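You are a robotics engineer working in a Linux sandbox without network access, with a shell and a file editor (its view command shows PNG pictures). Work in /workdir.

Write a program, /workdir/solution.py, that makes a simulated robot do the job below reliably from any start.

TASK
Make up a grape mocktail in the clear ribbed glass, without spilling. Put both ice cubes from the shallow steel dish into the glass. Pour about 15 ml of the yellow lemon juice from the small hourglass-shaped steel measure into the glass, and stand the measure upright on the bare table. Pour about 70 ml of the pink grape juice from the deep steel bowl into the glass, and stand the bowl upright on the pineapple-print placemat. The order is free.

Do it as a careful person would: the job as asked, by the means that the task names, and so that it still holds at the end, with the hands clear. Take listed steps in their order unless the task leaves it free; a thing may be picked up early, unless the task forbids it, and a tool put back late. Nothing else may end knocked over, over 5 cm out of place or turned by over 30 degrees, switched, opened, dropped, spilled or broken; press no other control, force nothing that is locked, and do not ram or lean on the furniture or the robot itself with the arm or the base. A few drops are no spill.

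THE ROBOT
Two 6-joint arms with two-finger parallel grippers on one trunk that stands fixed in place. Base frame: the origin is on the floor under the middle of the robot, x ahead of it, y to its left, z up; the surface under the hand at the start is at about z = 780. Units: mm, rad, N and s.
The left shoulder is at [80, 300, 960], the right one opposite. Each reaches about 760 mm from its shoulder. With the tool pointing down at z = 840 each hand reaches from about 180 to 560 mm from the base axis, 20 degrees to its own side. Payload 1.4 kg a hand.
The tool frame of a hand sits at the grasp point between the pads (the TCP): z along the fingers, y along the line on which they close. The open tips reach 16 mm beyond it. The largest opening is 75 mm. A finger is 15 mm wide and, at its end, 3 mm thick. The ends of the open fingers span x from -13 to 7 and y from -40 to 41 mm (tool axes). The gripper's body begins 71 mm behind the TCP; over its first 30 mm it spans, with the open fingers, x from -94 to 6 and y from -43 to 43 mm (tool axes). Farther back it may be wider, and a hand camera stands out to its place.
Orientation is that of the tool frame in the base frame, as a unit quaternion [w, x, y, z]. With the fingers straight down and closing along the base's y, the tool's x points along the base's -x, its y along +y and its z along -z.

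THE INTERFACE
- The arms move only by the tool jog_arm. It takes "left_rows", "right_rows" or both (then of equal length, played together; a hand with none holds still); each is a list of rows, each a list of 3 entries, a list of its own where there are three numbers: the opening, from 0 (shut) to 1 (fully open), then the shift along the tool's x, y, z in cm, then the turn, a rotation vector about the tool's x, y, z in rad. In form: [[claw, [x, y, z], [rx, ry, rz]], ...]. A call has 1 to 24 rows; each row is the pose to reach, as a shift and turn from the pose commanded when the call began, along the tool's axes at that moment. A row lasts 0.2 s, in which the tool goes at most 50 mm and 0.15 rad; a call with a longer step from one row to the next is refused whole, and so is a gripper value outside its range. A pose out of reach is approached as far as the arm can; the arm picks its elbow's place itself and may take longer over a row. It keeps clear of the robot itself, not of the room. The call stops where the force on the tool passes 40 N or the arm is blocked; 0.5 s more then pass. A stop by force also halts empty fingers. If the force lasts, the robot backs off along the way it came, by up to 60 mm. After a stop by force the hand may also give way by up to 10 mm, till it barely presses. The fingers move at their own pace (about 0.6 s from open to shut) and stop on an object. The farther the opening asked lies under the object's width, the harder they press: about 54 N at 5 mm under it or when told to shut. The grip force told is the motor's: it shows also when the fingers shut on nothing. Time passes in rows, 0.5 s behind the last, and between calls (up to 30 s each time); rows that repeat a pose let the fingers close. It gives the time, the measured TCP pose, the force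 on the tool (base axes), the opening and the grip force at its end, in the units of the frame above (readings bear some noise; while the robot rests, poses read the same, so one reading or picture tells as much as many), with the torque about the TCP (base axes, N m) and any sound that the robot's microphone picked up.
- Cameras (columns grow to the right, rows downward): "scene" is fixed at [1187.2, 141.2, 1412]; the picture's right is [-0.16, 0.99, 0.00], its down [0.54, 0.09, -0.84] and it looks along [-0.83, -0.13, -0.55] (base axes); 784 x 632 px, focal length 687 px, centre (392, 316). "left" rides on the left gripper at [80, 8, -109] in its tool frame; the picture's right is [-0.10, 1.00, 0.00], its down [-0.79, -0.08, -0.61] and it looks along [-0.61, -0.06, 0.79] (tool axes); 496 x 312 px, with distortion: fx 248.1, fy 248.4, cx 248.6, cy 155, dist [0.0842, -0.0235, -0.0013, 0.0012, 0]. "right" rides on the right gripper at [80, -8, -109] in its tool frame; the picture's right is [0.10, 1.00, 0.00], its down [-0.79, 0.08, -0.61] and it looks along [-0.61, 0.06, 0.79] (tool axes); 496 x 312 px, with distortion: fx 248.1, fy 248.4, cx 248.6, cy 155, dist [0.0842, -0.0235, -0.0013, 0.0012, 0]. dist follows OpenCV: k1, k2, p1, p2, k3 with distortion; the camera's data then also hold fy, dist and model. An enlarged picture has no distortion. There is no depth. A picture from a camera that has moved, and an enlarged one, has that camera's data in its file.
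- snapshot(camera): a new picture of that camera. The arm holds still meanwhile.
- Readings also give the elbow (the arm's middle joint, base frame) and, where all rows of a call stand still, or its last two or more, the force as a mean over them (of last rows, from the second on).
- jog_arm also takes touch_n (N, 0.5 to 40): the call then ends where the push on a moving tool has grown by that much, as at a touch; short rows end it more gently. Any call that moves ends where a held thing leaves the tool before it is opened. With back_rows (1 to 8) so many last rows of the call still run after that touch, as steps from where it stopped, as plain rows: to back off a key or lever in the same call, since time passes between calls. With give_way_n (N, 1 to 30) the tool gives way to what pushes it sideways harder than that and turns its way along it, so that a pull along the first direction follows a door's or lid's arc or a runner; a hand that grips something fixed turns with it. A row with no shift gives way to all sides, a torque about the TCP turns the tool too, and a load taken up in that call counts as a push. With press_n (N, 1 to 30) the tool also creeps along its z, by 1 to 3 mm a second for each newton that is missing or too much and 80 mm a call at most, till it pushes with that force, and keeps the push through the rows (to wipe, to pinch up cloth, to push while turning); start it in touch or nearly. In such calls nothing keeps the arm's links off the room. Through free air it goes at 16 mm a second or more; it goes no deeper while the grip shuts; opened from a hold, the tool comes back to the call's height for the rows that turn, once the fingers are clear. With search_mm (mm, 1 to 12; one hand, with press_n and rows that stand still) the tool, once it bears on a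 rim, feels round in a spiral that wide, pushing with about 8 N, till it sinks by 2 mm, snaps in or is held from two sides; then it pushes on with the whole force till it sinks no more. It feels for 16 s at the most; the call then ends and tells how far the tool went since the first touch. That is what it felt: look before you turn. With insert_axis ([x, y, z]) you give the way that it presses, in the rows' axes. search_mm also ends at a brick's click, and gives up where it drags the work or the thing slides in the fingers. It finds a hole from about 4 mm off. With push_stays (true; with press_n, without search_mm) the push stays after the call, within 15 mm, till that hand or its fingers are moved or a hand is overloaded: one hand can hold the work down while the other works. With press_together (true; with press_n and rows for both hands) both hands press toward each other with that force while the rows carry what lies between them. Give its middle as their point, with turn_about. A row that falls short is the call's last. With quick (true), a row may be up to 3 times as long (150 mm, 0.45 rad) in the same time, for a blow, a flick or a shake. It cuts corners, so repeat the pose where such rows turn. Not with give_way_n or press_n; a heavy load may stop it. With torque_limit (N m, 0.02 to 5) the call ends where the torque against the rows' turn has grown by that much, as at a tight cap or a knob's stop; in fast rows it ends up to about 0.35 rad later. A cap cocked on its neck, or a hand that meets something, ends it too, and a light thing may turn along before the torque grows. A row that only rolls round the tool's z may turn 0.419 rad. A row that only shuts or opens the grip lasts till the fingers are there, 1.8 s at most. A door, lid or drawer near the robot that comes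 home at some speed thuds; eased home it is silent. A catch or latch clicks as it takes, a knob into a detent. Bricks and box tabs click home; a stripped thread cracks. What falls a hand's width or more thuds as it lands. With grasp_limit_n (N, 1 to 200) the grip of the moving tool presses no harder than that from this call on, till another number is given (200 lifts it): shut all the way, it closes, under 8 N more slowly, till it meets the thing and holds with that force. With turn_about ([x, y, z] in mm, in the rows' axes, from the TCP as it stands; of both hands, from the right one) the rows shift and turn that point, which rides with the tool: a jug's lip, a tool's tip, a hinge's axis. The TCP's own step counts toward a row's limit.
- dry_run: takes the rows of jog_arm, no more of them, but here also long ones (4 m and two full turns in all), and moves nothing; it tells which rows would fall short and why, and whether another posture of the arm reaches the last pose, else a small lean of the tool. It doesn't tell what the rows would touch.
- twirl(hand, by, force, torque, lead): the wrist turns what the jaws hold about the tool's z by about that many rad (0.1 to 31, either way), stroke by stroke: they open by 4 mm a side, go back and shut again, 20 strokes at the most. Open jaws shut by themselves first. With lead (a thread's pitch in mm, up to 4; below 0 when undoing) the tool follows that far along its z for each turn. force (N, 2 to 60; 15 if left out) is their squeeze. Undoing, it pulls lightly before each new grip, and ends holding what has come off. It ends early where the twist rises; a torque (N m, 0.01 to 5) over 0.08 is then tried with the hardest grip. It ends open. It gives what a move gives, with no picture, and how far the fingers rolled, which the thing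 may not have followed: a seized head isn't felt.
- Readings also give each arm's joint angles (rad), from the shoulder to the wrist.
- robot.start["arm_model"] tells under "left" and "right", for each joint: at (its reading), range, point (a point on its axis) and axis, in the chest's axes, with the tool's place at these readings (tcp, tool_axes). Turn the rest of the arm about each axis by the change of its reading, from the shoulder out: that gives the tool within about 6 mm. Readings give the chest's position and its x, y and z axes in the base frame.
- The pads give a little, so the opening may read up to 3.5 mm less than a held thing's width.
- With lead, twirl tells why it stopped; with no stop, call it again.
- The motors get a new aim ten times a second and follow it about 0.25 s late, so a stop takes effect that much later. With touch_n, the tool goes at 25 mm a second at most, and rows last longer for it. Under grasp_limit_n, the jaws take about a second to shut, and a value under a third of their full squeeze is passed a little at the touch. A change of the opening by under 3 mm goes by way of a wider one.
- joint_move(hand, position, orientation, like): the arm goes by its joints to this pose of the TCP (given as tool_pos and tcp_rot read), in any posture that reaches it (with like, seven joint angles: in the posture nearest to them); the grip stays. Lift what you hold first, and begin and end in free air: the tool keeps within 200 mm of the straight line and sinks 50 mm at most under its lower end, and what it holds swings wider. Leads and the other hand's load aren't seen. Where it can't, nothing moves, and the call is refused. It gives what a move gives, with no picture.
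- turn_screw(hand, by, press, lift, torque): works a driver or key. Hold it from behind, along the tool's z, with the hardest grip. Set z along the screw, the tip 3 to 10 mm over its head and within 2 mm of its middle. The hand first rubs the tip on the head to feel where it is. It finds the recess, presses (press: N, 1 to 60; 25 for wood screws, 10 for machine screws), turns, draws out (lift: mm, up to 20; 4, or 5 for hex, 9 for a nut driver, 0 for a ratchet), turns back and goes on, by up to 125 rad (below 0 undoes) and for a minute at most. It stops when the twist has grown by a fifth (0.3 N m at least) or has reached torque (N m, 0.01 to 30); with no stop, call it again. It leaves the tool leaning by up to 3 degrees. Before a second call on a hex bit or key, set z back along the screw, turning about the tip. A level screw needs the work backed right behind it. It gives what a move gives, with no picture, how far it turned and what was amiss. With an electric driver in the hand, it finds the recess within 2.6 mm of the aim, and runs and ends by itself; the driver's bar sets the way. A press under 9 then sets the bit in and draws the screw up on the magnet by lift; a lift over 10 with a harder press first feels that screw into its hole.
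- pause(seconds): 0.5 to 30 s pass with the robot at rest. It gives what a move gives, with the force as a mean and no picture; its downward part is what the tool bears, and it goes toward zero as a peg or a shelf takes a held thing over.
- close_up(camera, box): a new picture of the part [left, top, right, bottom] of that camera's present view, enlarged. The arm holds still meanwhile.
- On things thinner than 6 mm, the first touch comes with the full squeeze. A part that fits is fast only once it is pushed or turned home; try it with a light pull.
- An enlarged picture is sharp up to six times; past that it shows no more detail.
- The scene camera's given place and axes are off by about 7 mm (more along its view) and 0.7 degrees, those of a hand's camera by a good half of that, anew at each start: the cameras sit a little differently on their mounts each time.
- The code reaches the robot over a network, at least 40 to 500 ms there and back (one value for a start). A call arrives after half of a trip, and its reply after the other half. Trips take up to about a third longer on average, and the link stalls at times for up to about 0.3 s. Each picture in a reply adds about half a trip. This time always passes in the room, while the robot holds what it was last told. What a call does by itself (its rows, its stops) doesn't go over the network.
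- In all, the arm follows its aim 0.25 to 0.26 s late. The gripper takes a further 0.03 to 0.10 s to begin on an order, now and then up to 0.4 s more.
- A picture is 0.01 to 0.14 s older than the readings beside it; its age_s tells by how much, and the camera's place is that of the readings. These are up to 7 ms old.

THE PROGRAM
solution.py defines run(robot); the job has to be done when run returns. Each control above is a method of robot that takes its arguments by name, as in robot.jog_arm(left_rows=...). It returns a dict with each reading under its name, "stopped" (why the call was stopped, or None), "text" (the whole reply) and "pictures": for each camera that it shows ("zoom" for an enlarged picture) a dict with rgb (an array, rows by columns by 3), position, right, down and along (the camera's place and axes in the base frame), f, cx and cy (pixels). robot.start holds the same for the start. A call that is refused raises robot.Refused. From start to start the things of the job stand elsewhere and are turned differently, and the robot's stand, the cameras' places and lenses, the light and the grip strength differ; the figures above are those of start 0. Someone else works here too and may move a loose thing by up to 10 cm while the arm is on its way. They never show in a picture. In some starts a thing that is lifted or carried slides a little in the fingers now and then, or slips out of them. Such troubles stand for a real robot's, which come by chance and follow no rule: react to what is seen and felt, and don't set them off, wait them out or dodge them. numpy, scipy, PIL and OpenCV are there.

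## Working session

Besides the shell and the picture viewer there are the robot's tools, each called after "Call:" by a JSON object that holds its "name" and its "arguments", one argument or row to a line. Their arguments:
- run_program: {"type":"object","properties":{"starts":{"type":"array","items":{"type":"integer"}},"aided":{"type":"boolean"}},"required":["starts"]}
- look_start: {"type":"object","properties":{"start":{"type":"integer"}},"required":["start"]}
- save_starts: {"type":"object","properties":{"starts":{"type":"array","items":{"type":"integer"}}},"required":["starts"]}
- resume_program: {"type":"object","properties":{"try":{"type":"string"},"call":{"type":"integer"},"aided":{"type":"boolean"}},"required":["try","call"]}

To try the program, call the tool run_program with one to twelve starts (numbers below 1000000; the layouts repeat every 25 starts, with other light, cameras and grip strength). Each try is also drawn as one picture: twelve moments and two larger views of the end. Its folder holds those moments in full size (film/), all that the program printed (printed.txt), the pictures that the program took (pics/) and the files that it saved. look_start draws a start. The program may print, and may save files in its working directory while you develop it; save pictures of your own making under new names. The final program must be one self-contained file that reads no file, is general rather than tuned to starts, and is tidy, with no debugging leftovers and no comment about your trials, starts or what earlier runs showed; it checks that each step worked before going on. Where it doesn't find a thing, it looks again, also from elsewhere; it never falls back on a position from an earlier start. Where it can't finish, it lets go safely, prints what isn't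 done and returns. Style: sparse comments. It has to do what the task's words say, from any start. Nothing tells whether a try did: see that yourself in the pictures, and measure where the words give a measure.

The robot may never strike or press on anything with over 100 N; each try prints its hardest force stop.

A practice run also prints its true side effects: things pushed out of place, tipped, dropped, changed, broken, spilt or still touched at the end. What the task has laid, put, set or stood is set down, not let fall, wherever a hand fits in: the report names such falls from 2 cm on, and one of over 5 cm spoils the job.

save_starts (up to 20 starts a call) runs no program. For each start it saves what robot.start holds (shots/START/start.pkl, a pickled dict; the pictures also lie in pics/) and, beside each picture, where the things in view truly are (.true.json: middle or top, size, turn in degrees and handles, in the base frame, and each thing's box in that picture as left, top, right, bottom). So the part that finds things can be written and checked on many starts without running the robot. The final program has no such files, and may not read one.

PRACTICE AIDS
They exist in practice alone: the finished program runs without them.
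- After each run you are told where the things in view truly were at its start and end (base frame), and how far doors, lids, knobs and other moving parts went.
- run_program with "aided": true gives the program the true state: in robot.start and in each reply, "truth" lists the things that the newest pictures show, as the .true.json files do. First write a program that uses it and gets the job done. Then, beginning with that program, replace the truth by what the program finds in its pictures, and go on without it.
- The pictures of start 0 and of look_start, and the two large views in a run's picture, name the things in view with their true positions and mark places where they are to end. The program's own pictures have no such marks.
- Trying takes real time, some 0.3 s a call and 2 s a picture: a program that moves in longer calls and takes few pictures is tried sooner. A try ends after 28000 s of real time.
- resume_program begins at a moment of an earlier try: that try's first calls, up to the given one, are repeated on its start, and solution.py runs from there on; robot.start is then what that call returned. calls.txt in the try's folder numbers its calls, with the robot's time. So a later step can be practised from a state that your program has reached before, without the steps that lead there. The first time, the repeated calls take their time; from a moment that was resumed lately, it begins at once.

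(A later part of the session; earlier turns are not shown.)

View /workdir/view/sc0.png

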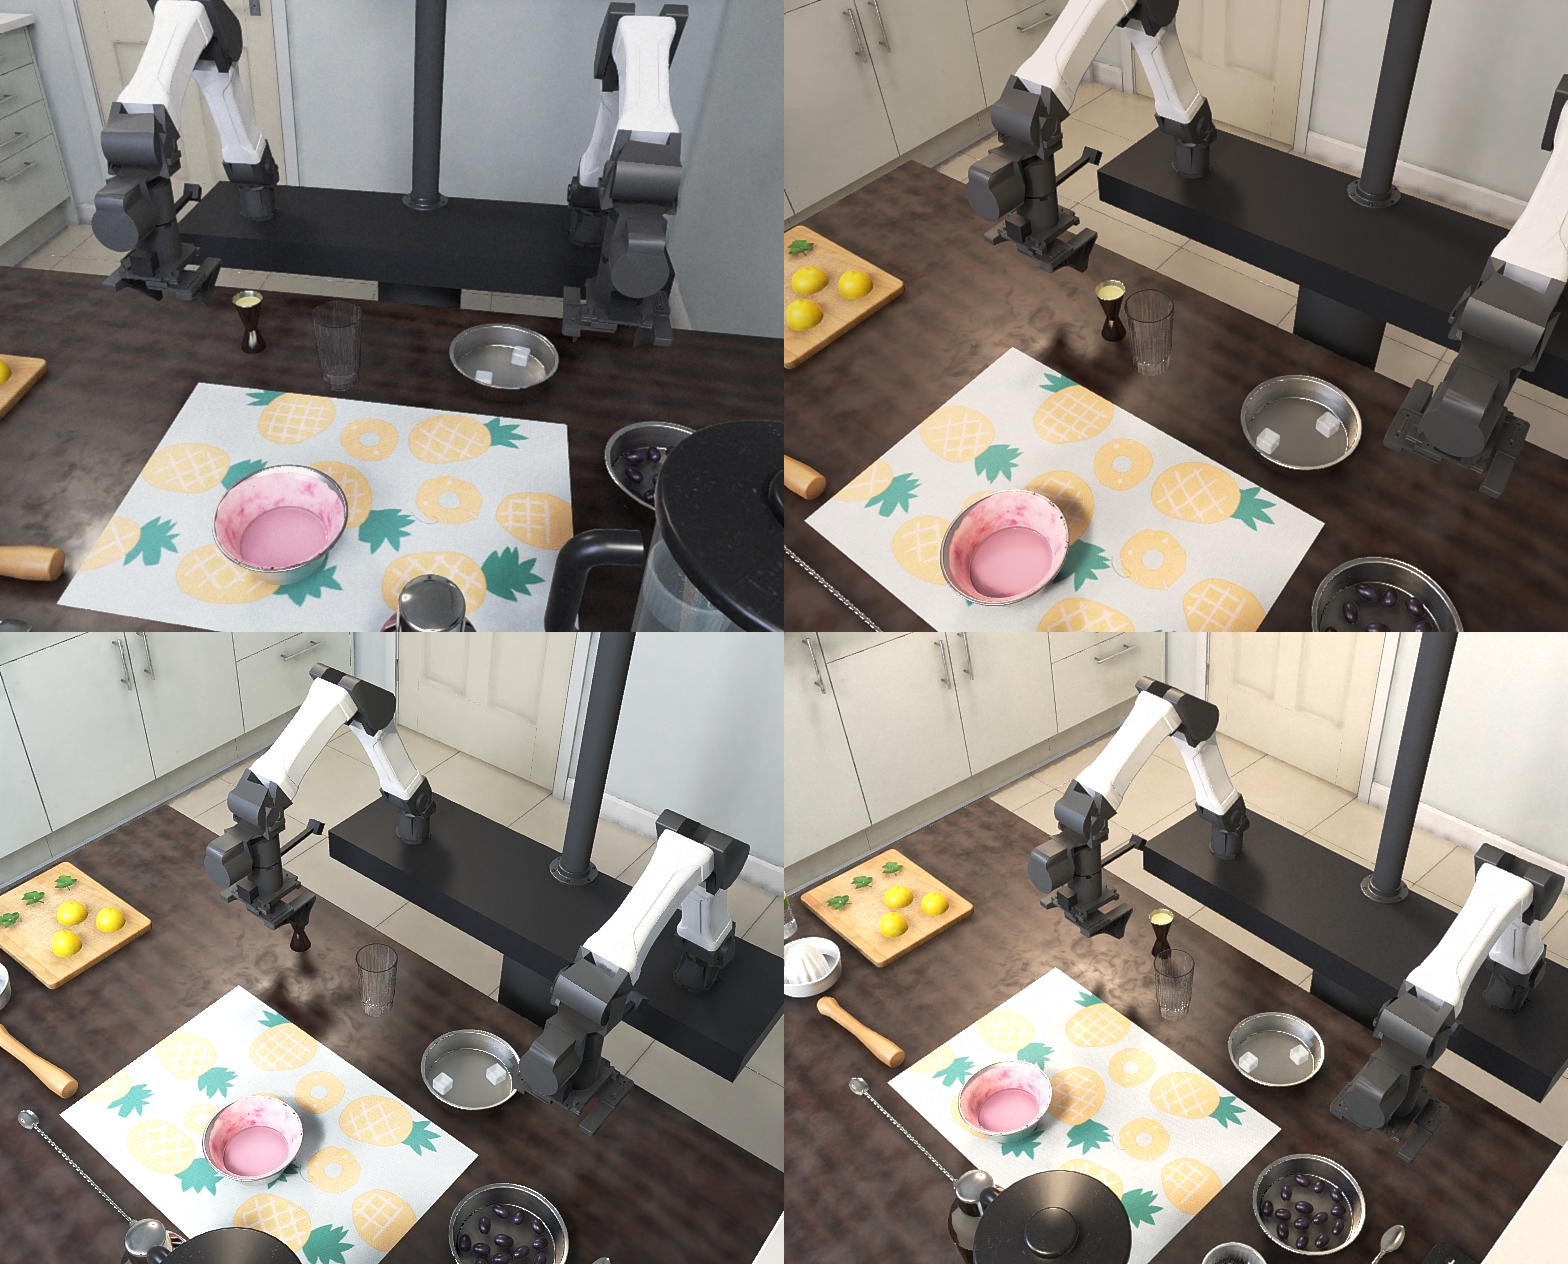

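View /workdir/view/sc4.png

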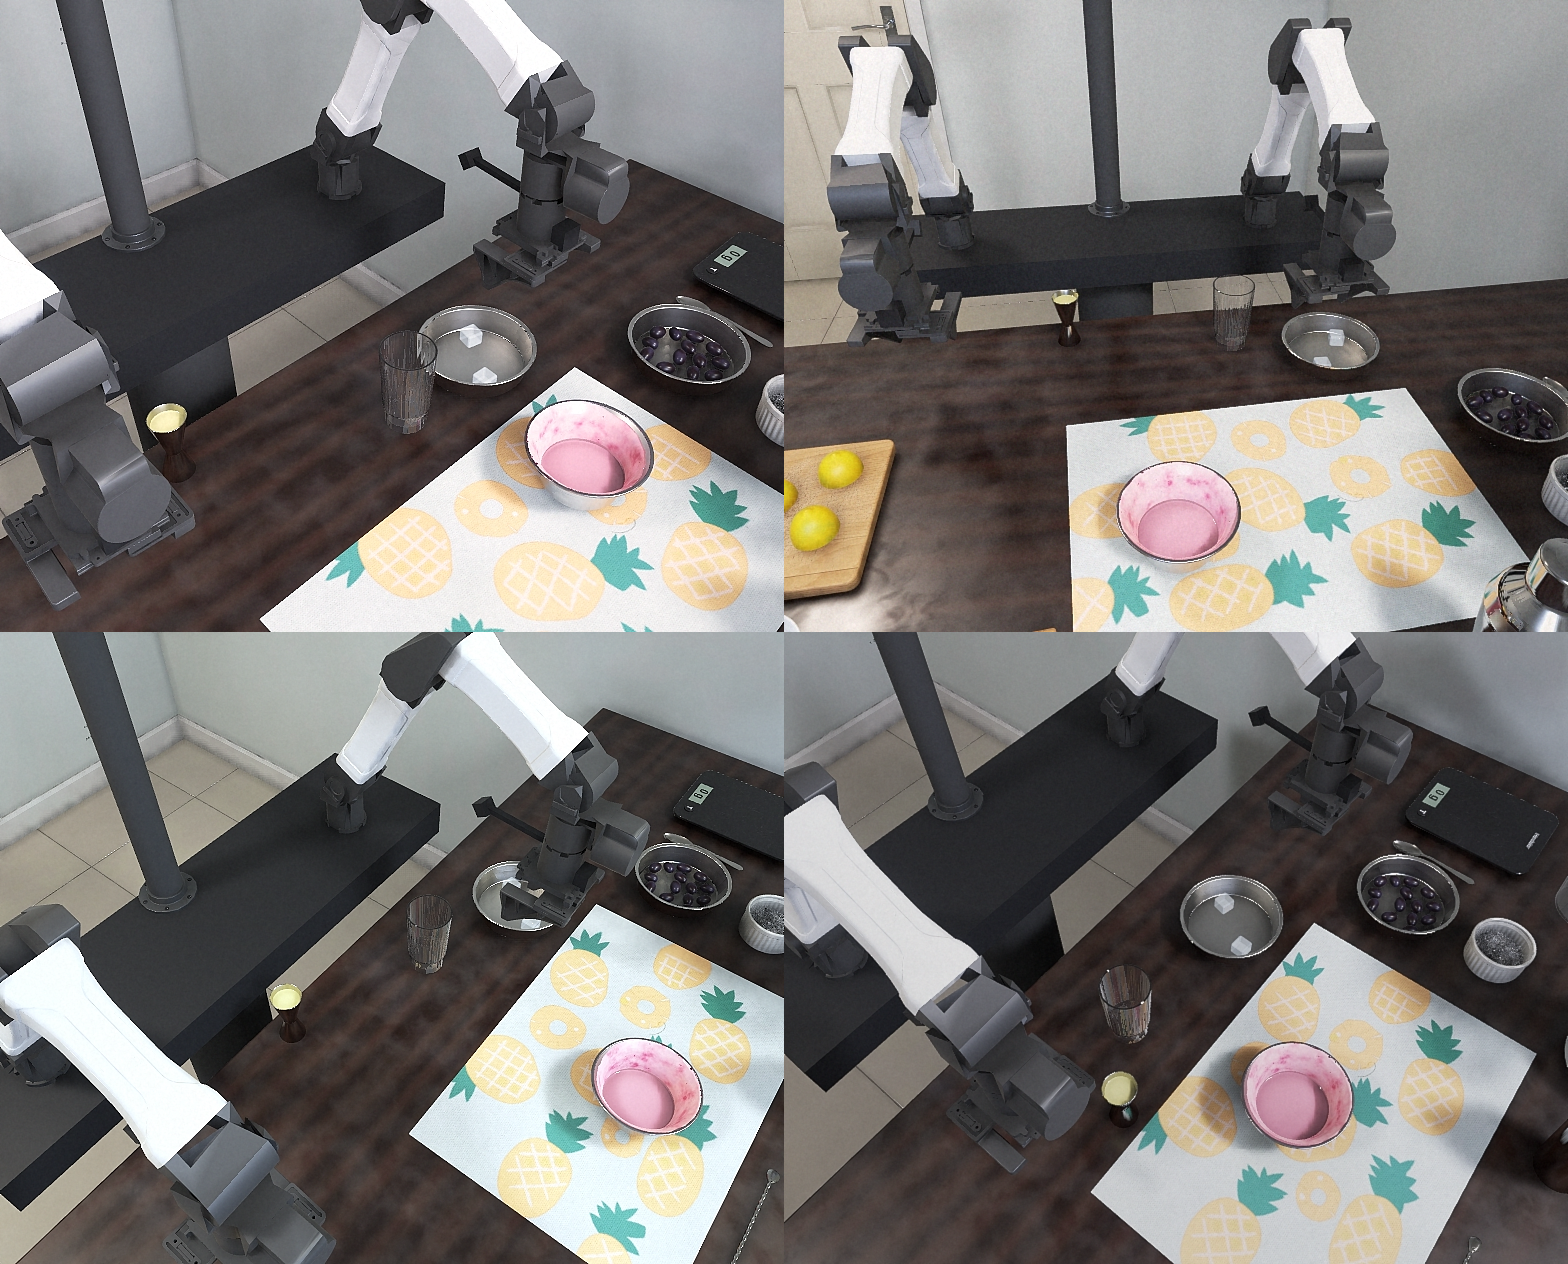

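View /workdir/view/sc12.png

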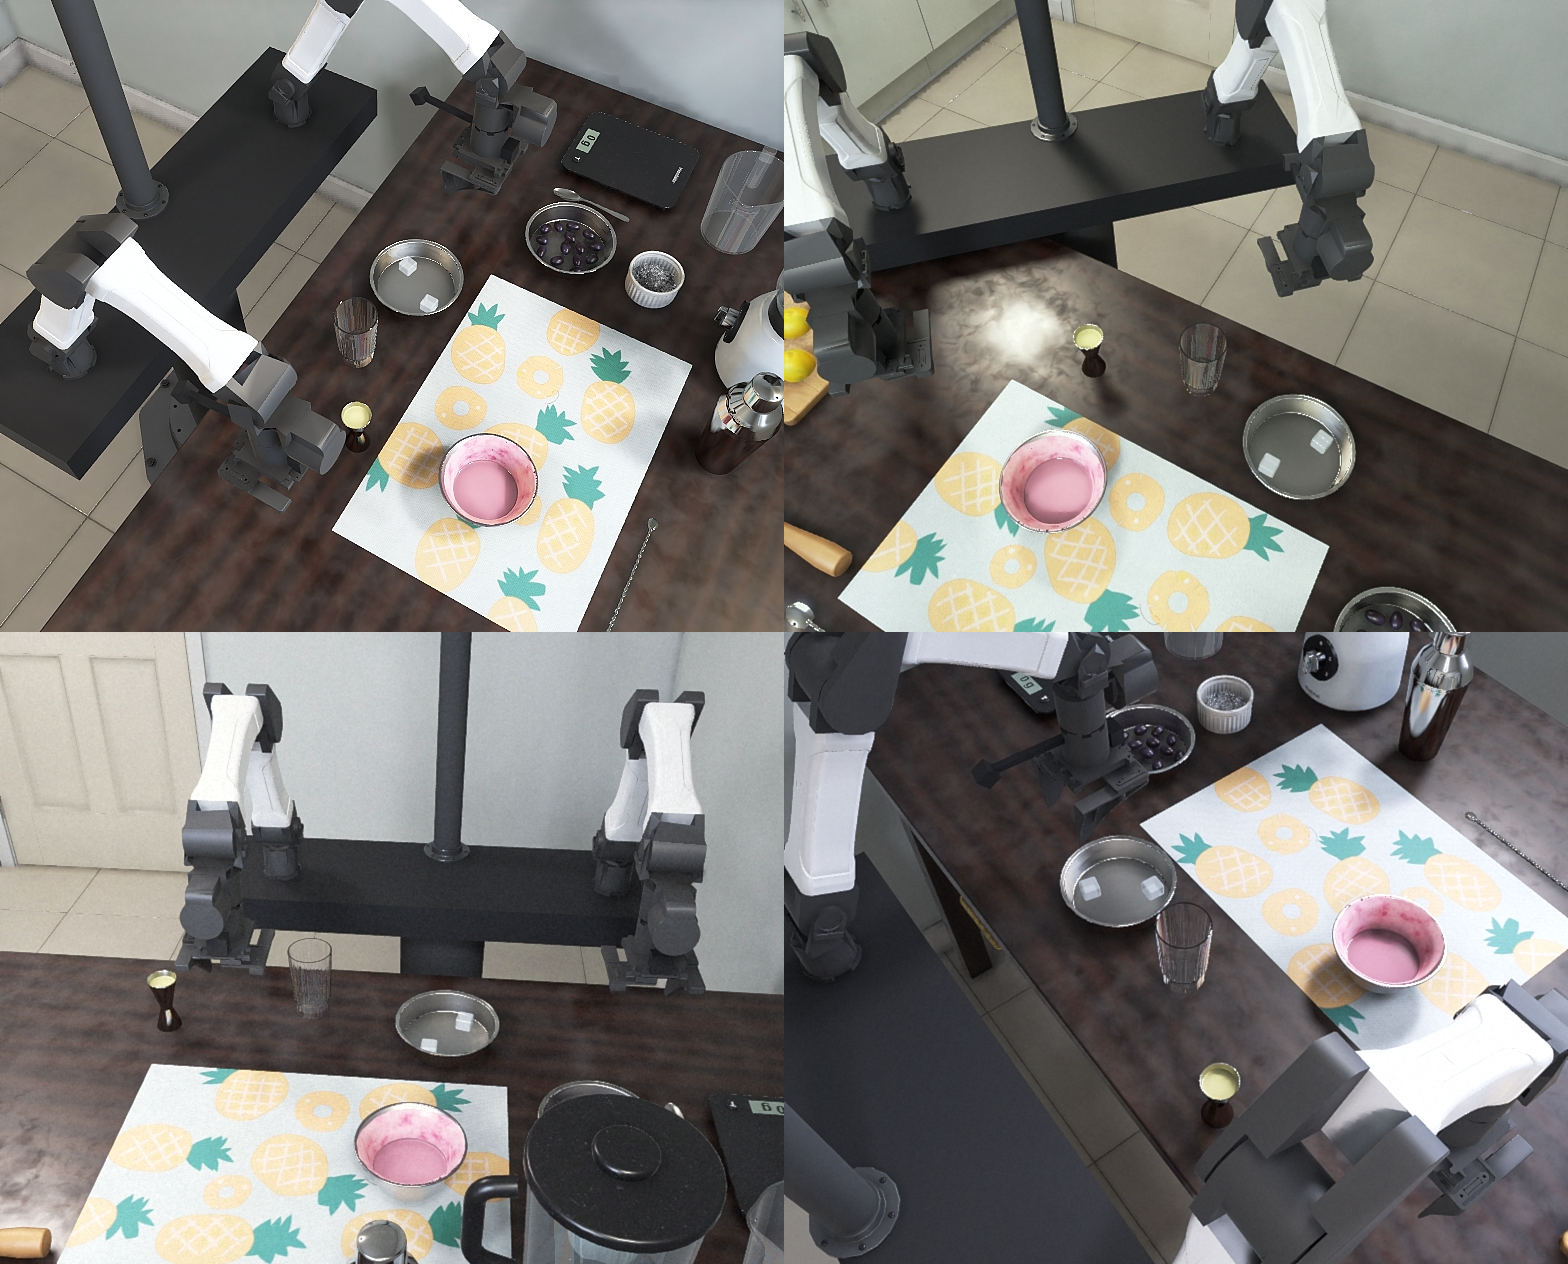

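View /workdir/view/sc16.png

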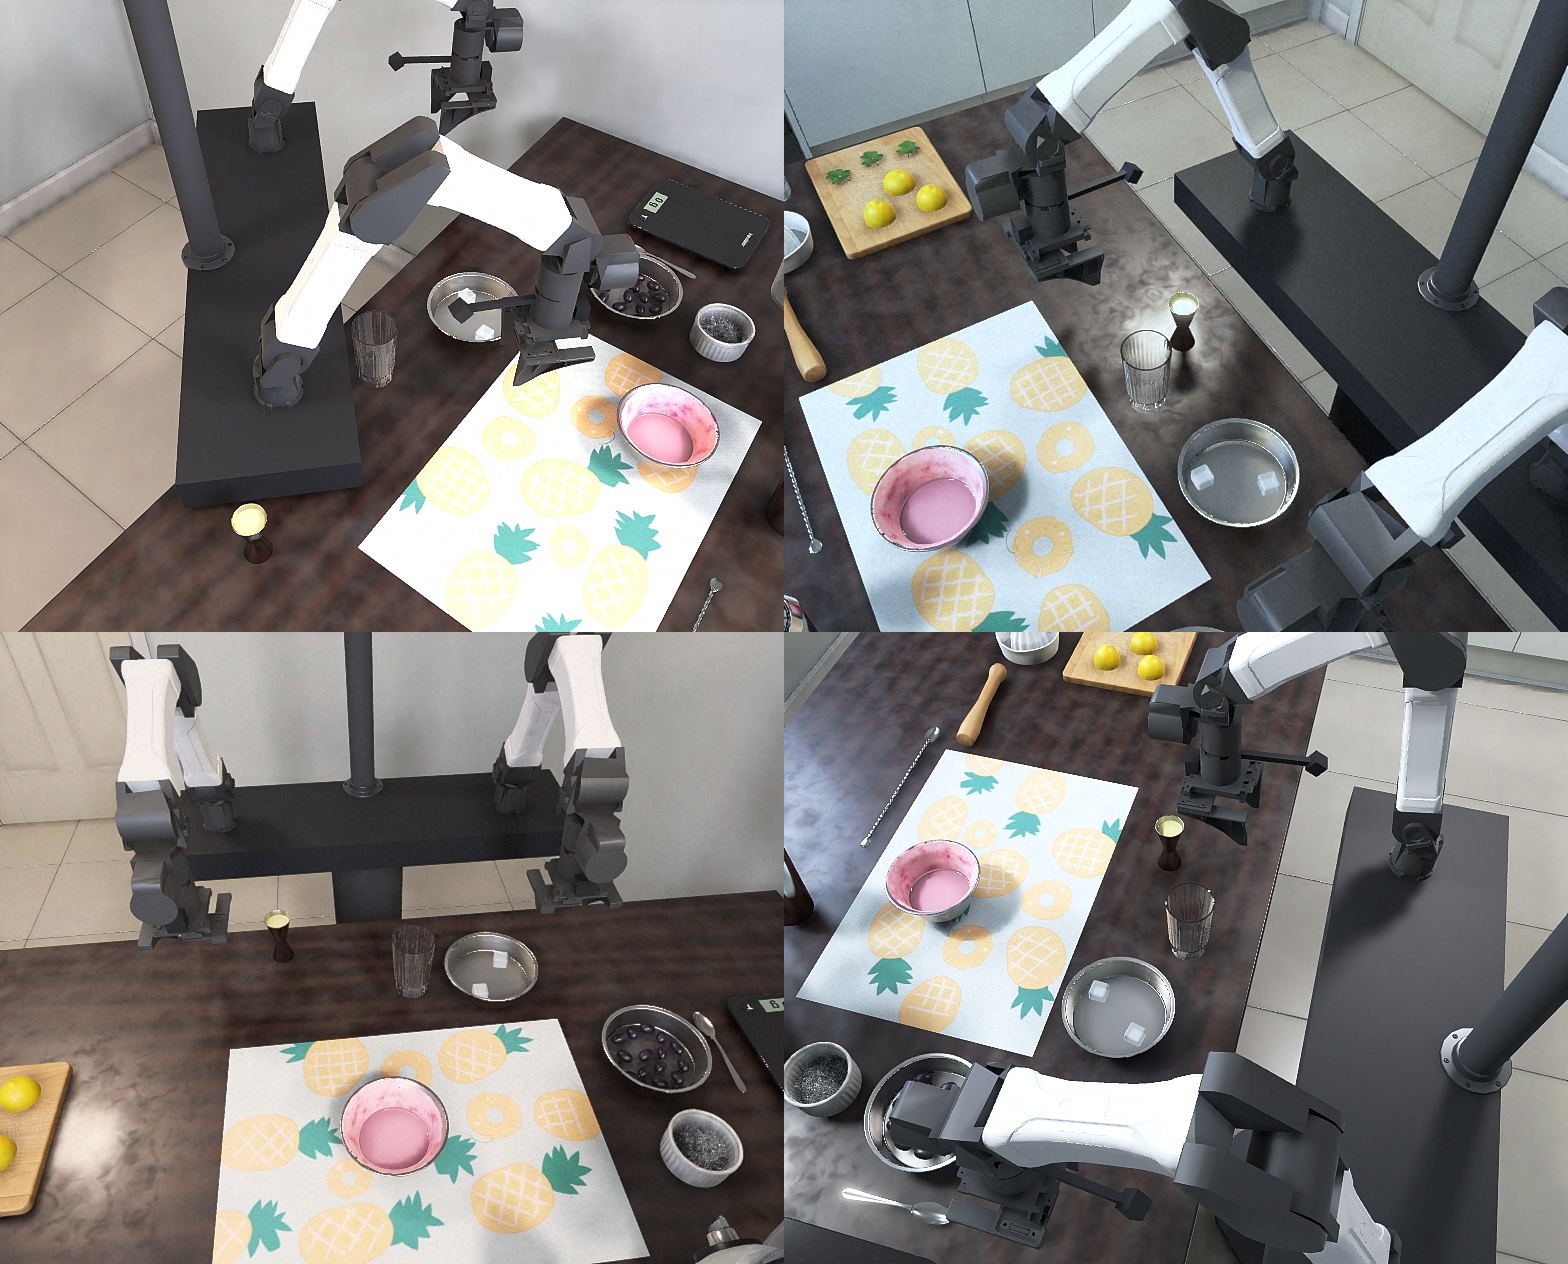

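```bash
cd /workdir; cat > solution.py <<'E'
import numpy as np, pickle, time
def show(r):
    print({k:v for k,v in r.items() if k not in('pictures','truth','arm_model')}, {c:{a:(b if a!='rgb' else b.shape) for a,b in p.items()} for c,p in r.get('pictures',{}).items()})
def run(robot):
    s=robot.start
    print(s['truth'])
    print([a for a in dir(robot) if not a.startswith('_')])
    T=s['truth']
    if isinstance(T,dict): T=T.get('things',T)
    r=robot.jog_arm(left_rows=[[1,[0,0,-2*i],[0,0,0]] for i in range(1,6)],right_rows=[[1,[0,0,-2*i],[0,0,0]] for i in range(1,6)])
    show(r)
    for b in ([190,270,320,375],[270,290,400,395],[440,310,570,415],[190,450,370,595]):
        r=robot.close_up(camera='scene',box=b); show(r)
    r=robot.snapshot(camera='right'); show(r)
    r=robot.close_up(camera='right',box=[0,0,496,312]); show(r)
    r=robot.close_up(camera='right',box=[250,0,400,150]); show(r)
    r=robot.dry_run(right_rows=[[1,[-40,0,0],[0,0,0]]]); show(r)
    print(r.get('truth'))
E
```

```text
(no output)
```

Call:
{"name": "run_program", "arguments": {
  "starts": [0],
  "aided": true
}}

```text
start 0: the program ran to its end; ended at 2 s after 9 calls; force stops 0; side effects: none; picture: runs/003_start0/film.png
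truly, at the start (base frame, mm): ice cube middle [339.0, 197.0, 792.0], turned -104.0 degrees; ribbed glass middle [426.0, -60.0, 838.0], turned -100.0 degrees; ice cube middle [408.0, 145.0, 792.0], turned -3.0 degrees; spirit measure middle [368.0, -212.0, 824.0], turned -96.0 degrees; dark wooden table top [670.0, 0.0, 780.0], turned -90.0 degrees; steel bowl middle [728.0, -50.0, 812.0], turned 82.0 degrees; pineapple print placemat middle [648.0, 0.0, 781.0], its own corners [[468.0, 260.0, 781.0], [468.0, -260.0, 781.0], [828.0, -260.0, 781.0], [828.0, 260.0, 781.0]], 100% lying open; ice dish middle [370.0, 170.0, 798.0], turned -90.0 degrees; black grape middle [524.0, 340.0, 791.0], turned -83.0 degrees; black grape middle [515.0, 364.0, 790.0], turned -174.0 degrees; black grape middle [510.0, 391.0, 791.0], turned 67.0 degrees; black grape middle [556.0, 336.0, 791.0], turned 39.0 degrees; black grape middle [557.0, 369.0, 791.0], turned 119.0 degrees; grape dish middle [560.0, 375.0, 798.0], turned -90.0 degrees; black grape middle [586.0, 353.0, 790.0], turned -62.0 degrees; black grape middle [594.0, 331.0, 791.0], turned -145.0 degrees
truly, at the end (base frame, mm): ice cube middle [339.0, 197.0, 792.0], turned -104.0 degrees; ribbed glass middle [426.0, -60.0, 838.0], turned -100.0 degrees; ice cube middle [408.0, 145.0, 792.0], turned -3.0 degrees; spirit measure middle [368.0, -212.0, 824.0], turned -96.0 degrees; dark wooden table top [670.0, 0.0, 780.0], turned -90.0 degrees; steel bowl middle [728.0, -50.0, 812.0], turned 82.0 degrees; pineapple print placemat middle [648.0, 0.0, 781.0], its own corners [[468.0, 260.0, 781.0], [468.0, -260.0, 781.0], [828.0, -260.0, 781.0], [828.0, 260.0, 781.0]], 100% lying open; ice dish middle [370.0, 170.0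, 798.0], turned -90.0 degrees; black grape middle [524.0, 340.0, 791.0], turned -83.0 degrees; black grape middle [515.0, 364.0, 790.0], turned -174.0 degrees; black grape middle [510.0, 391.0, 791.0], turned 67.0 degrees; black grape middle [556.0, 336.0, 791.0], turned 39.0 degrees; black grape middle [557.0, 369.0, 791.0], turned 119.0 degrees; grape dish middle [560.0, 375.0, 798.0], turned -90.0 degrees; black grape middle [586.0, 353.0, 790.0], turned -62.0 degrees; black grape middle [594.0, 331.0, 791.0], turned -145.0 degrees
 at the shoulder); short by 358.0 mm and 0.0 rad; no clear posture reaches the last pose from here)'} {}
[{'name': 'ice cube', 'centre': [339.0, 197.0, 792.0], 'size': [24.0, 24.0, 21.0], 'yaw': -104.0, 'tilt': 0, 'foot_top_z': [782.0, 803.0]}, {'name': 'ribbed glass', 'centre': [426.0, -60.0, 838.0], 'size': [68.0, 68.0, 115.0], 'yaw': -100.0, 'tilt': 0, 'foot_top_z': [780.0, 895.0]}, {'name': 'ice cube', 'centre': [408.0, 145.0, 792.0], 'size': [24.0, 24.0, 21.0], 'yaw': -3.0, 'tilt': 0, 'foot_top_z': [782.0, 803.0]}, {'name': 'spirit measure', 'centre': [368.0, -212.0, 824.0], 'size': [44.0, 42.0, 88.0], 'yaw': -96.0, 'tilt': 0, 'foot_top_z': [780.0, 868.0]}, {'name': 'dark wooden table', 'top': [670.0, 0.0, 780.0], 'size': [1560.0, 900.0], 'yaw': -90.0}, {'name': 'steel bowl', 'centre': [728.0, -50.0, 812.0], 'size': [140.0, 140.0, 62.0], 'yaw': 82.0, 'tilt': 0, 'foot_top_z': [781.0, 843.0]}, {'name': 'pineapple print placemat', 'centre': [648.0, 0.0, 781.0], 'corners': [[828.0, -260.0, 781.0], [828.0, 260.0, 781.0], [468.0, 260.0, 781.0], [468.0, -260.0, 781.0]], 'top_z': 781.0, 'own_corners': [[468.0, 260.0, 781.0], [468.0, -260.0, 781.0], [828.0, -260.0, 781.0], [828.0, 260.0, 781.0]], 'lies_open': 1.0}, {'name': 'ice dish', 'centre':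 [370.0, 170.0, 798.0], 'size': [156.0, 154.0, 36.0], 'yaw': -90.0, 'tilt': 0, 'foot_top_z': [780.0, 816.0]}, {'name': 'black grape', 'centre': [524.0, 340.0, 791.0], 'size': [26.0, 18.0, 17.0], 'yaw': -83.0, 'tilt': 0, 'foot_top_z': [782.0, 799.0]}, {'name': 'black grape', 'centre': [515.0, 364.0, 790.0], 'size': [23.0, 17.0, 16.0], 'yaw': -174.0, 'tilt': 0, 'foot_top_z': [782.0, 798.0]}, {'name': 'black grape', 'centre': [510.0, 391.0, 791.0], 'size': [24.0, 19.0, 18.0], 'yaw': 67.0, 'tilt': 0, 'foot_top_z': [782.0, 800.0]}, {'name': 'black grape', 'centre': [556.0, 336.0, 791.0], 'size': [25.0, 18.0, 17.0], 'yaw': 39.0, 'tilt': 0, 'foot_top_z': [782.0, 799.0]}, {'name': 'black grape', 'centre': [557.0, 369.0, 791.0], 'size': [27.0, 18.0, 17.0], 'yaw': 119.0, 'tilt': 0, 'foot_top_z': [782.0, 799.0]}, {'name': 'grape dish', 'centre': [560.0, 375.0, 798.0], 'size': [156.0, 154.0, 36.0], 'yaw': -90.0, 'tilt': 0, 'foot_top_z': [780.0, 816.0]}, {'name': 'black grape', 'centre': [586.0, 353.0, 790.0], 'size': [24.0, 17.0, 17.0], 'yaw': -62.0, 'tilt': 0, 'foot_top_z': [782.0, 799.0]}, {'name': 'black grape', 'centre': [594.0, 331.0, 791.0], 'size': [24.0, 18.0, 17.0], 'yaw': -145.0, 'tilt': 0, 'foot_top_z': [782.0, 799.0]}]
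```

```bash
cd /workdir; ls -R runs/003_start0; cat runs/003_start0/calls.txt; tail -n +2 runs/003_start0/printed.txt | head -n 2 | cut -c1-3000; tail -n +4 runs/003_start0/printed.txt | head -n 8 | cut -c1-900
```

```text
runs/003_start0:
calls.txt
film
film.png
pics
printed.txt
solution.py

runs/003_start0/film:
00_0s.png
01_0s.png
02_0s.png
03_0s.png
04_0s.png
05_0s.png
06_2s.png
07_2s.png
08_2s.png
09_2s.png
10_2s.png
11_2s.png

runs/003_start0/pics:
000_left.json
000_left.png
000_right.json
000_right.png
000_scene.json
000_scene.png
002_zoom.json
002_zoom.png
003_zoom.json
003_zoom.png
004_zoom.json
004_zoom.png
005_zoom.json
005_zoom.png
006_right.json
006_right.png
007_zoom.json
007_zoom.png
008_zoom.json
008_zoom.png
1 1.6 s jog_arm
2 1.6 s close_up
3 1.7 s close_up
4 1.9 s close_up
5 2.0 s close_up
6 2.1 s snapshot
7 2.2 s close_up
8 2.3 s close_up
9 2.4 s dry_run
['Refused', 'start']
{'stopped': None, 'text': "clock: 1.6\nleft_tool_pos: [395.7, 299.9, 980.1]\nleft_tcp_rot: [-0.005, 0.005, 1.0, 0.004]\nleft_wrist_force: [-2.5, 0.2, -2.3]\nleft_torque: [0.02, -0.03, -0.02]\nleft_opening: 75.0\nleft_grasp_force: 0.1\nleft_joint angles: [0.003, 0.435, 0.0, 1.295, 1.422, 1.578, -0.005]\nleft_elbow: [190.9, 299.1, 1198.7]\nright_tool_pos: [396.7, -297.2, 980.3]\nright_tcp_rot: [-0.006, -0.004, 1.0, 0.005]\nright_wrist_force: [-2.8, 1.5, -2.3]\nright_torque: [-0.05, -0.03, 0.01]\nright_opening: 75.0\nright_grasp_force: 0.0\nright_joint angles: [0.003, 0.44, 0.0, 1.288, 1.426, 1.56, -0.003]\nright_elbow: [192.1, -299.1, 1199.0]\nleft joints allow a turn about the tool's z of: [2.094, -2.094]\nright joints allow a turn about the tool's z of: [2.094, -2.094]\nchest position: [-0.0, 0.2, 960.0]\nchest axes: [[1.0, 0.0, 0.0], [0.0, 1.0, 0.0], [0.0, 0.0, 1.0]]", 'clock':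 1.6, 'left_tool_pos': [395.7, 299.9, 980.1], 'left_tcp_rot': [-0.005, 0.005, 1.0, 0.004], 'left_wrist_force': [-2.5, 0.2, -2.3], 'left_torque': [0.02, -0.03, -0.02], 'left_opening': 75.0, 'left_grasp_force': 0.1, 'left_joint angles': [0.003, 0.435, 0.0, 1.295, 1.422, 1.578, -0.005], 'left_elbow': [190.9, 299.1, 1198.7], 'right_tool_pos': [396.7, -297.2, 980.3], 'right_tcp_rot': [-0.006, -0.004, 1.0, 0.005], 'right_wrist_force': [-2.8, 1.5, -2.3], 'right_torque': [-0.05, -0.03, 0.01], 'right_opening': 75.0, 'right_grasp_force': 0.0, 'right_joint angles': [0.003, 0.44, 0.0, 1.288, 1.426, 1.56, -0.003], 'right_elbow': [192.1, -299.1, 1199.0], "left joints allow a turn about the tool's z of": [2.094, -2.094], "right joints allow a turn about the tool's z of": [2.094, -2.094], 'chest position': [-0.0, 0.2, 960.0], 'chest axes': [[1.0, 0.0, 0.0], [0.0, 1.0, 0.0], [0.0, 0.0, 1.0]]} {}
{'stopped': None, 'text': '6.02 times; it has an f, cx and cy of its own', '6.02 times; it has an f, cx and cy of its own': ''} {'zoom': {'position': array([1187.2,  141.2, 1412. ]), 'right': array([-0.161,  0.987,  0.   ]), 'down': array([ 0.541 ,  0.0882, -0.8364]), 'along': array([-0.8255, -0.1346, -0.5481]), 'f': 4136.4, 'cx': 1216.6, 'cy': 276.9, 'age_s': 0.118, 'rgb': (632, 784, 3)}}
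{'stopped': None, 'text': '6.02 times; it has an f, cx and cy of its own', '6.02 times; it has an f, cx and cy of its own': ''} {'zoom': {'position': array([1187.2,  141.2, 1412. ]), 'right': array([-0.161,  0.987,  0.   ]), 'down': array([ 0.541 ,  0.0882, -0.8364]), 'along': array([-0.8255, -0.1346, -0.5481]), 'f': 4136.4, 'cx': 735.1, 'cy': 156.5, 'age_s': 0.118, 'rgb': (632, 784, 3)}}
{'stopped': None, 'text': '6.02 times; it has an f, cx and cy of its own', '6.02 times; it has an f, cx and cy of its own': ''} {'zoom': {'position': array([1187.2,  141.2, 1412. ]), 'right': array([-0.161,  0.987,  0.   ]), 'down': array([ 0.541 ,  0.0882, -0.8364]), 'along': array([-0.8255, -0.1346, -0.5481]), 'f': 4136.4, 'cx': -288.2, 'cy': 36.1, 'age_s': 0.128, 'rgb': (632, 784, 3)}}
{'stopped': None, 'text': '4.36 times; it has an f, cx and cy of its own', '4.36 times; it has an f, cx and cy of its own': ''} {'zoom': {'position': array([1187.2,  141.2, 1412. ]), 'right': array([-0.161,  0.987,  0.   ]), 'down': array([ 0.541 ,  0.0882, -0.8364]), 'along': array([-0.8255, -0.1346, -0.5481]), 'f': 2993.2, 'cx': 879.8, 'cy': -583.4, 'age_s': 0.114, 'rgb': (632, 784, 3)}}
{'stopped': None, 'text': 'taken', 'taken': ''} {'right': {'position': array([ 318. , -306.7, 1091.7]), 'right': array([-0.1041,  0.9945,  0.0105]), 'down': array([0.7941, 0.0768, 0.6029]), 'along': array([ 0.5988,  0.0711, -0.7977]), 'f': 248.1, 'cx': 248.6, 'cy': 155.0, 'fy': 248.4, 'dist': array([ 0.0842, -0.0235, -0.0013,  0.0012,  0.    ]), 'model': 'radial', 'age_s': 0.103, 'rgb': (312, 496, 3)}}
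{'stopped': None, 'text': '1.03 times; it has an f, cx and cy of its own', '1.03 times; it has an f, cx and cy of its own': ''} {'zoom': {'position': array([ 318. , -306.7, 1091.7]), 'right': array([-0.1041,  0.9945,  0.0105]), 'down': array([0.7941, 0.0768, 0.6029]), 'along': array([ 0.5988,  0.0711, -0.7977]), 'f': 255.1, 'cx': 249.2, 'cy': 154.4, 'age_s': 0.103, 'rgb': (312, 496, 3)}}
{'stopped': None, 'text': '2.14 times; it has an f, cx and cy of its own', '2.14 times; it has an f, cx and cy of its own': ''} {'zoom': {'position': array([ 318. , -306.7, 1091.7]), 'right': array([-0.1041,  0.9945,  0.0105]), 'down': array([0.7941, 0.0768, 0.6029]), 'along': array([ 0.5988,  0.0711, -0.7977]), 'f': 531.1, 'cx': 89.1, 'cy': 321.6, 'age_s': 0.113, 'rgb': (312, 496, 3)}}
{'stopped': None, 'text': 'right hand would fall short: row 1 (row 1: joint 4 at its end (1 is at the shoulder); short by 358.0 mm and 0.0 rad; no clear posture reaches the last pose from here)', 'right hand would fall short': 'row 1 (row 1: joint 4 at its end (1 is at the shoulder); short by 358.0 mm and 0.0 rad; no clear posture reaches the last pose from here)'} {}
```

```bash
cd /workdir; cat > dev/mont.py <<'E'
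import cv2,numpy as np,sys
def mont(ims,cols,out,scale=1.0):
    ims=[cv2.imread(i) if isinstance(i,str) else i for i in ims]
    h=max(i.shape[0] for i in ims); w=max(i.shape[1] for i in ims)
    rows=(len(ims)+cols-1)//cols
    M=np.zeros((rows*h,cols*w,3),np.uint8)
    for k,i in enumerate(ims):
        M[k//cols*h:k//cols*h+i.shape[0],k%cols*w:k%cols*w+i.shape[1]]=i
    if scale!=1: M=cv2.resize(M,None,fx=scale,fy=scale,interpolation=cv2.INTER_AREA if scale<1 else cv2.INTER_CUBIC)
    cv2.imwrite(out,M)
if __name__=='__main__':
    mont(sys.argv[4:],int(sys.argv[2]),sys.argv[1],float(sys.argv[3]))
E
python3 dev/mont.py view/a.png 2 1 runs/003_start0/pics/00[2345]_zoom.png
```

```text
(no output)
```

View /workdir/view/a.png

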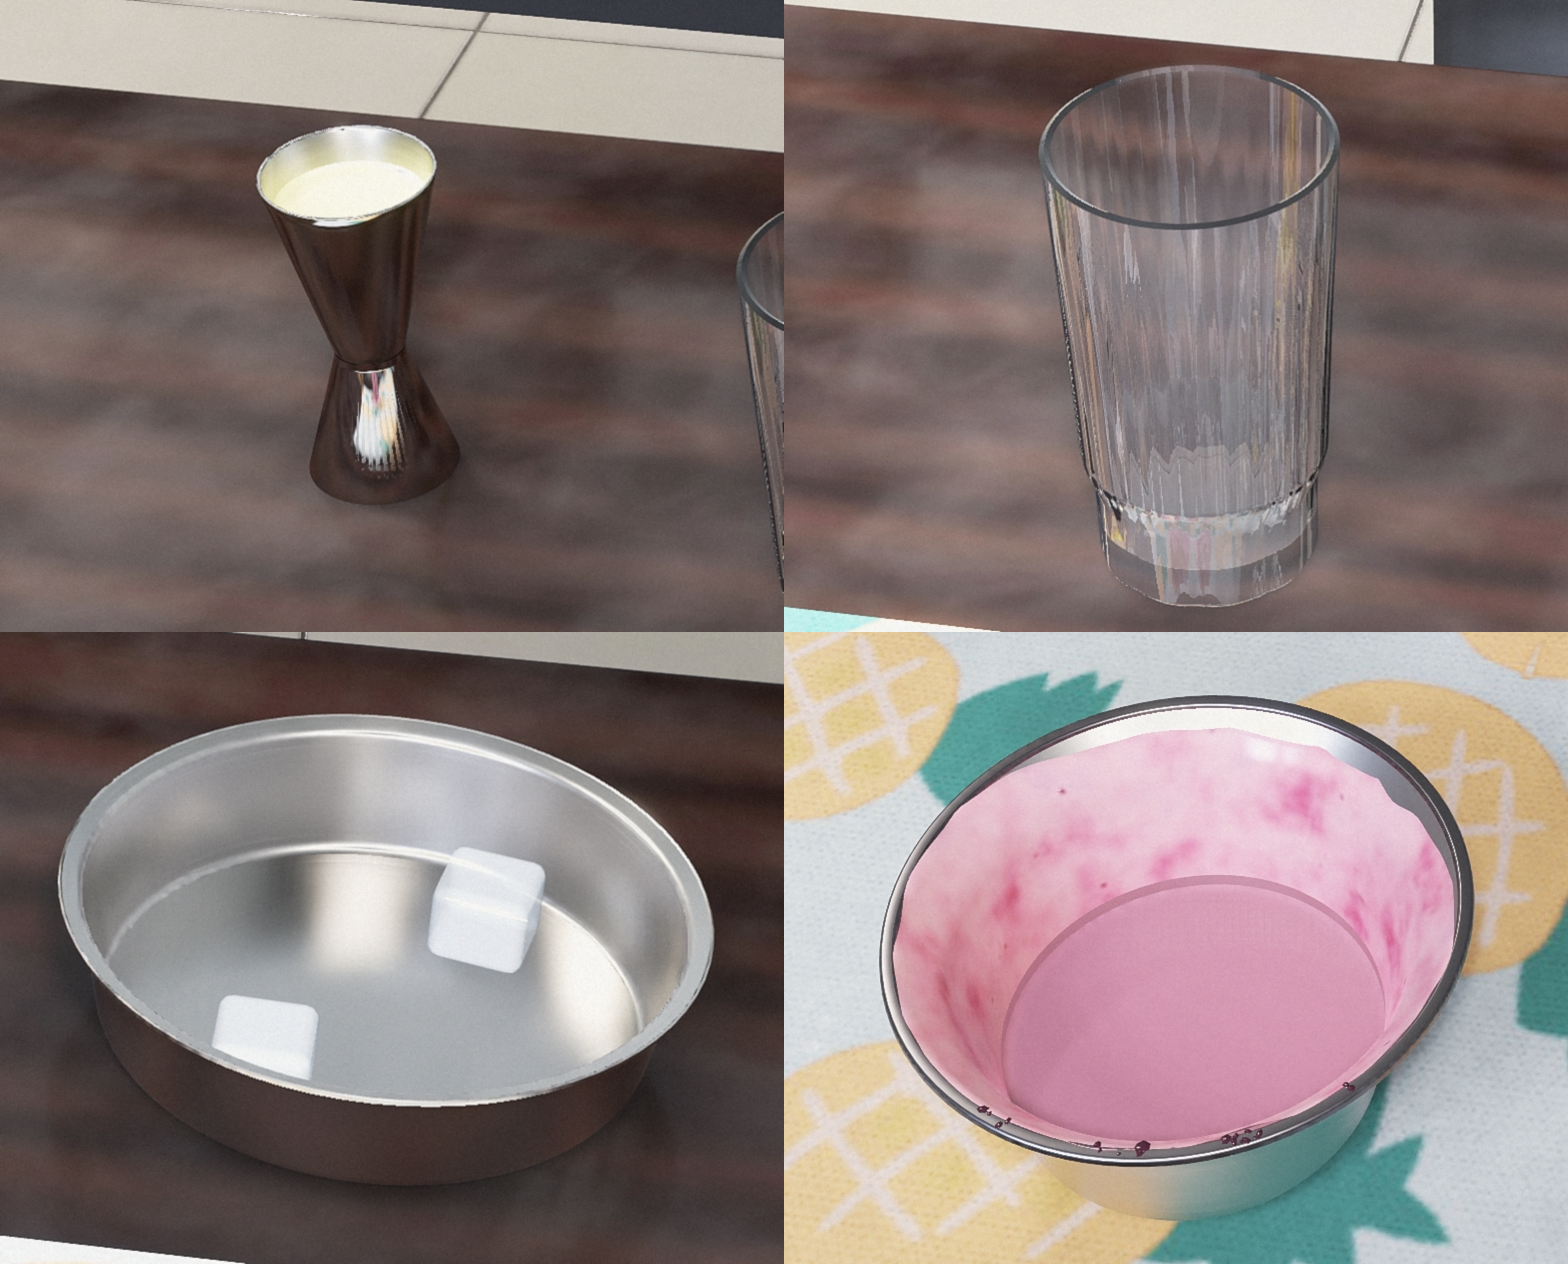

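```bash
cd /workdir; cat > dev/cam.py <<'E'
import json,numpy as np,cv2
def load(p):
    c=json.load(open(p+'.json'))
    for k in('position','right','down','along'): c[k]=np.array(c[k],float)
    c['rgb']=cv2.imread(p+'.png')[:,:,::-1].copy()
    return c
def proj(c,P):
    d=np.asarray(P,float)-c['position']
    z=d@c['along']
    return np.stack([c['cx']+c['f']*(d@c['right'])/z,c['cy']+c.get('fy',c['f'])*(d@c['down'])/z],-1)
def ray(c,uv):
    uv=np.asarray(uv,float)
    return c['along']+((uv[...,0]-c['cx'])/c['f'])[...,None]*c['right']+((uv[...,1]-c['cy'])/c.get('fy',c['f']))[...,None]*c['down']
def onz(c,uv,z):
    r=ray(c,uv); return c['position']+r*((z-c['position'][2])/r[...,2])[...,None]
def circ(c,r,n=200):
    a=np.linspace(0,2*np.pi,n); return np.array(c)+r*np.stack([np.cos(a),np.sin(a),0*a],1)
def fitc(P):
    A=np.c_[2*P[:,:2],np.ones(len(P))]; s=np.linalg.lstsq(A,(P[:,:2]**2).sum(1),rcond=None)[0]
    r=np.sqrt(s[2]+s[0]**2+s[1]**2); return s[:2],r,np.std(np.linalg.norm(P[:,:2]-s[:2],axis=1))
E
cat > dev/geo.py <<'E'
import sys; sys.path.insert(0,'dev')
from cam import *
np.set_printoptions(precision=1,suppress=True)
R='runs/003_start0/pics/'
def level(c,pts,cen):
    best=min(np.arange(760,900,.1),key=lambda z:np.std(np.linalg.norm(onz(c,pts,z)[:,:2]-cen,axis=1)))
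    d=np.linalg.norm(onz(c,pts,best)[:,:2]-cen,axis=1); return round(best,1),d.mean().round(1),d.std().round(2)
c=load(R+'002_zoom')
cen,r,e=fitc(onz(c,[(256,184),(350,125),(437,165),(335,226),(290,139),(400,131),(410,204),(280,215)],868)); print('jig',cen,r,e)
print('liq',level(c,[(277,192),(300,172),(330,163),(360,160),(400,165),(421,180)],cen))
print('base',level(c,[(310,468),(330,493),(375,503),(420,494),(450,475),(460,453)],cen))
print('waist',level(c,[(335,355),(348,366),(370,369),(392,363),(404,350)],cen))
c=load(R+'003_zoom'); o=np.array([784,0])
cen,r,e=fitc(onz(c,np.array([(1039,150),(1190,64),(1339,143),(1195,229),(1090,88),(1290,83),(1100,214),(1290,208)])-o,895)); print('glass',cen,r,e)
print('base',level(c,np.array([(1108,572),(1150,599),(1210,607),(1270,594),(1312,560)])-o,cen))
print('step',level(c,np.array([(1088,474),(1130,506),(1210,518),(1280,502),(1323,466)])-o,cen))
c=load(R+'004_zoom'); o=np.array([0,632])
cen,r,e=fitc(onz(c,np.array([(57,880),(360,713),(713,930),(420,1107),(150,757),(600,780),(200,1057),(620,1060)])-o,816)); print('dish',cen,r,e)
print('inner',level(c,np.array([(80,880),(360,733),(692,930),(600,803),(170,772)])-o,cen))
print('floor',level(c,np.array([(110,955),(180,888),(330,850),(430,857),(570,915),(640,1010)])-o,cen))
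c=load(R+'005_zoom'); o=np.array([784,632])
cen,r,e=fitc(onz(c,np.array([(880,960),(1210,695),(1474,900),(1140,1166),(1000,765),(1400,752),(960,1105),(1380,1075)])-o,843)); print('bowl',cen,r,e)
print('liq',level(c,np.array([(1001,1050),(1030,970),(1100,906),(1210,875),(1300,892),(1370,945),(1393,1010)])-o,cen))
print('liq2',level(c,np.array([(1004,1050),(1036,972),(1103,914),(1210,883),(1297,900),(1364,951),(1385,1010)])-o,cen))
print('base',level(c,np.array([(1060,1182),(1110,1209),(1180,1220),(1260,1203),(1330,1158)])-o,cen))
im=cv2.imread(R+'002_zoom.png')[100:520,220:500]
cv2.imwrite('view/a.png',cv2.resize(im,None,fx=3,fy=3,interpolation=cv2.INTER_CUBIC))
E
python3 dev/geo.py
```

```text
jig [ 356.6 -214.4] 23.191418265158525 0.6969197455572078
liq (np.float64(860.6), np.float64(19.0), np.float64(0.26))
base (np.float64(780.4), np.float64(19.3), np.float64(0.24))
waist (np.float64(814.9), np.float64(8.8), np.float64(0.19))
glass [415.7 -60.9] 34.537899517131635 0.4996465304368814
base (np.float64(780.9), np.float64(27.3), np.float64(0.3))
step (np.float64(810.1), np.float64(30.3), np.float64(0.15))
dish [363.2 171.4] 79.15855070429073 0.7042079307680363
inner (np.float64(814.2), np.float64(73.4), np.float64(0.69))
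floor (np.float64(783.0), np.float64(65.9), np.float64(0.9))
bowl [722.8 -52.3] 70.68063008981947 0.5352464821989837
liq (np.float64(800.2), np.float64(48.3), np.float64(0.36))
liq2 (np.float64(798.7), np.float64(46.9), np.float64(0.33))
base (np.float64(788.1), np.float64(46.1), np.float64(0.24))
```

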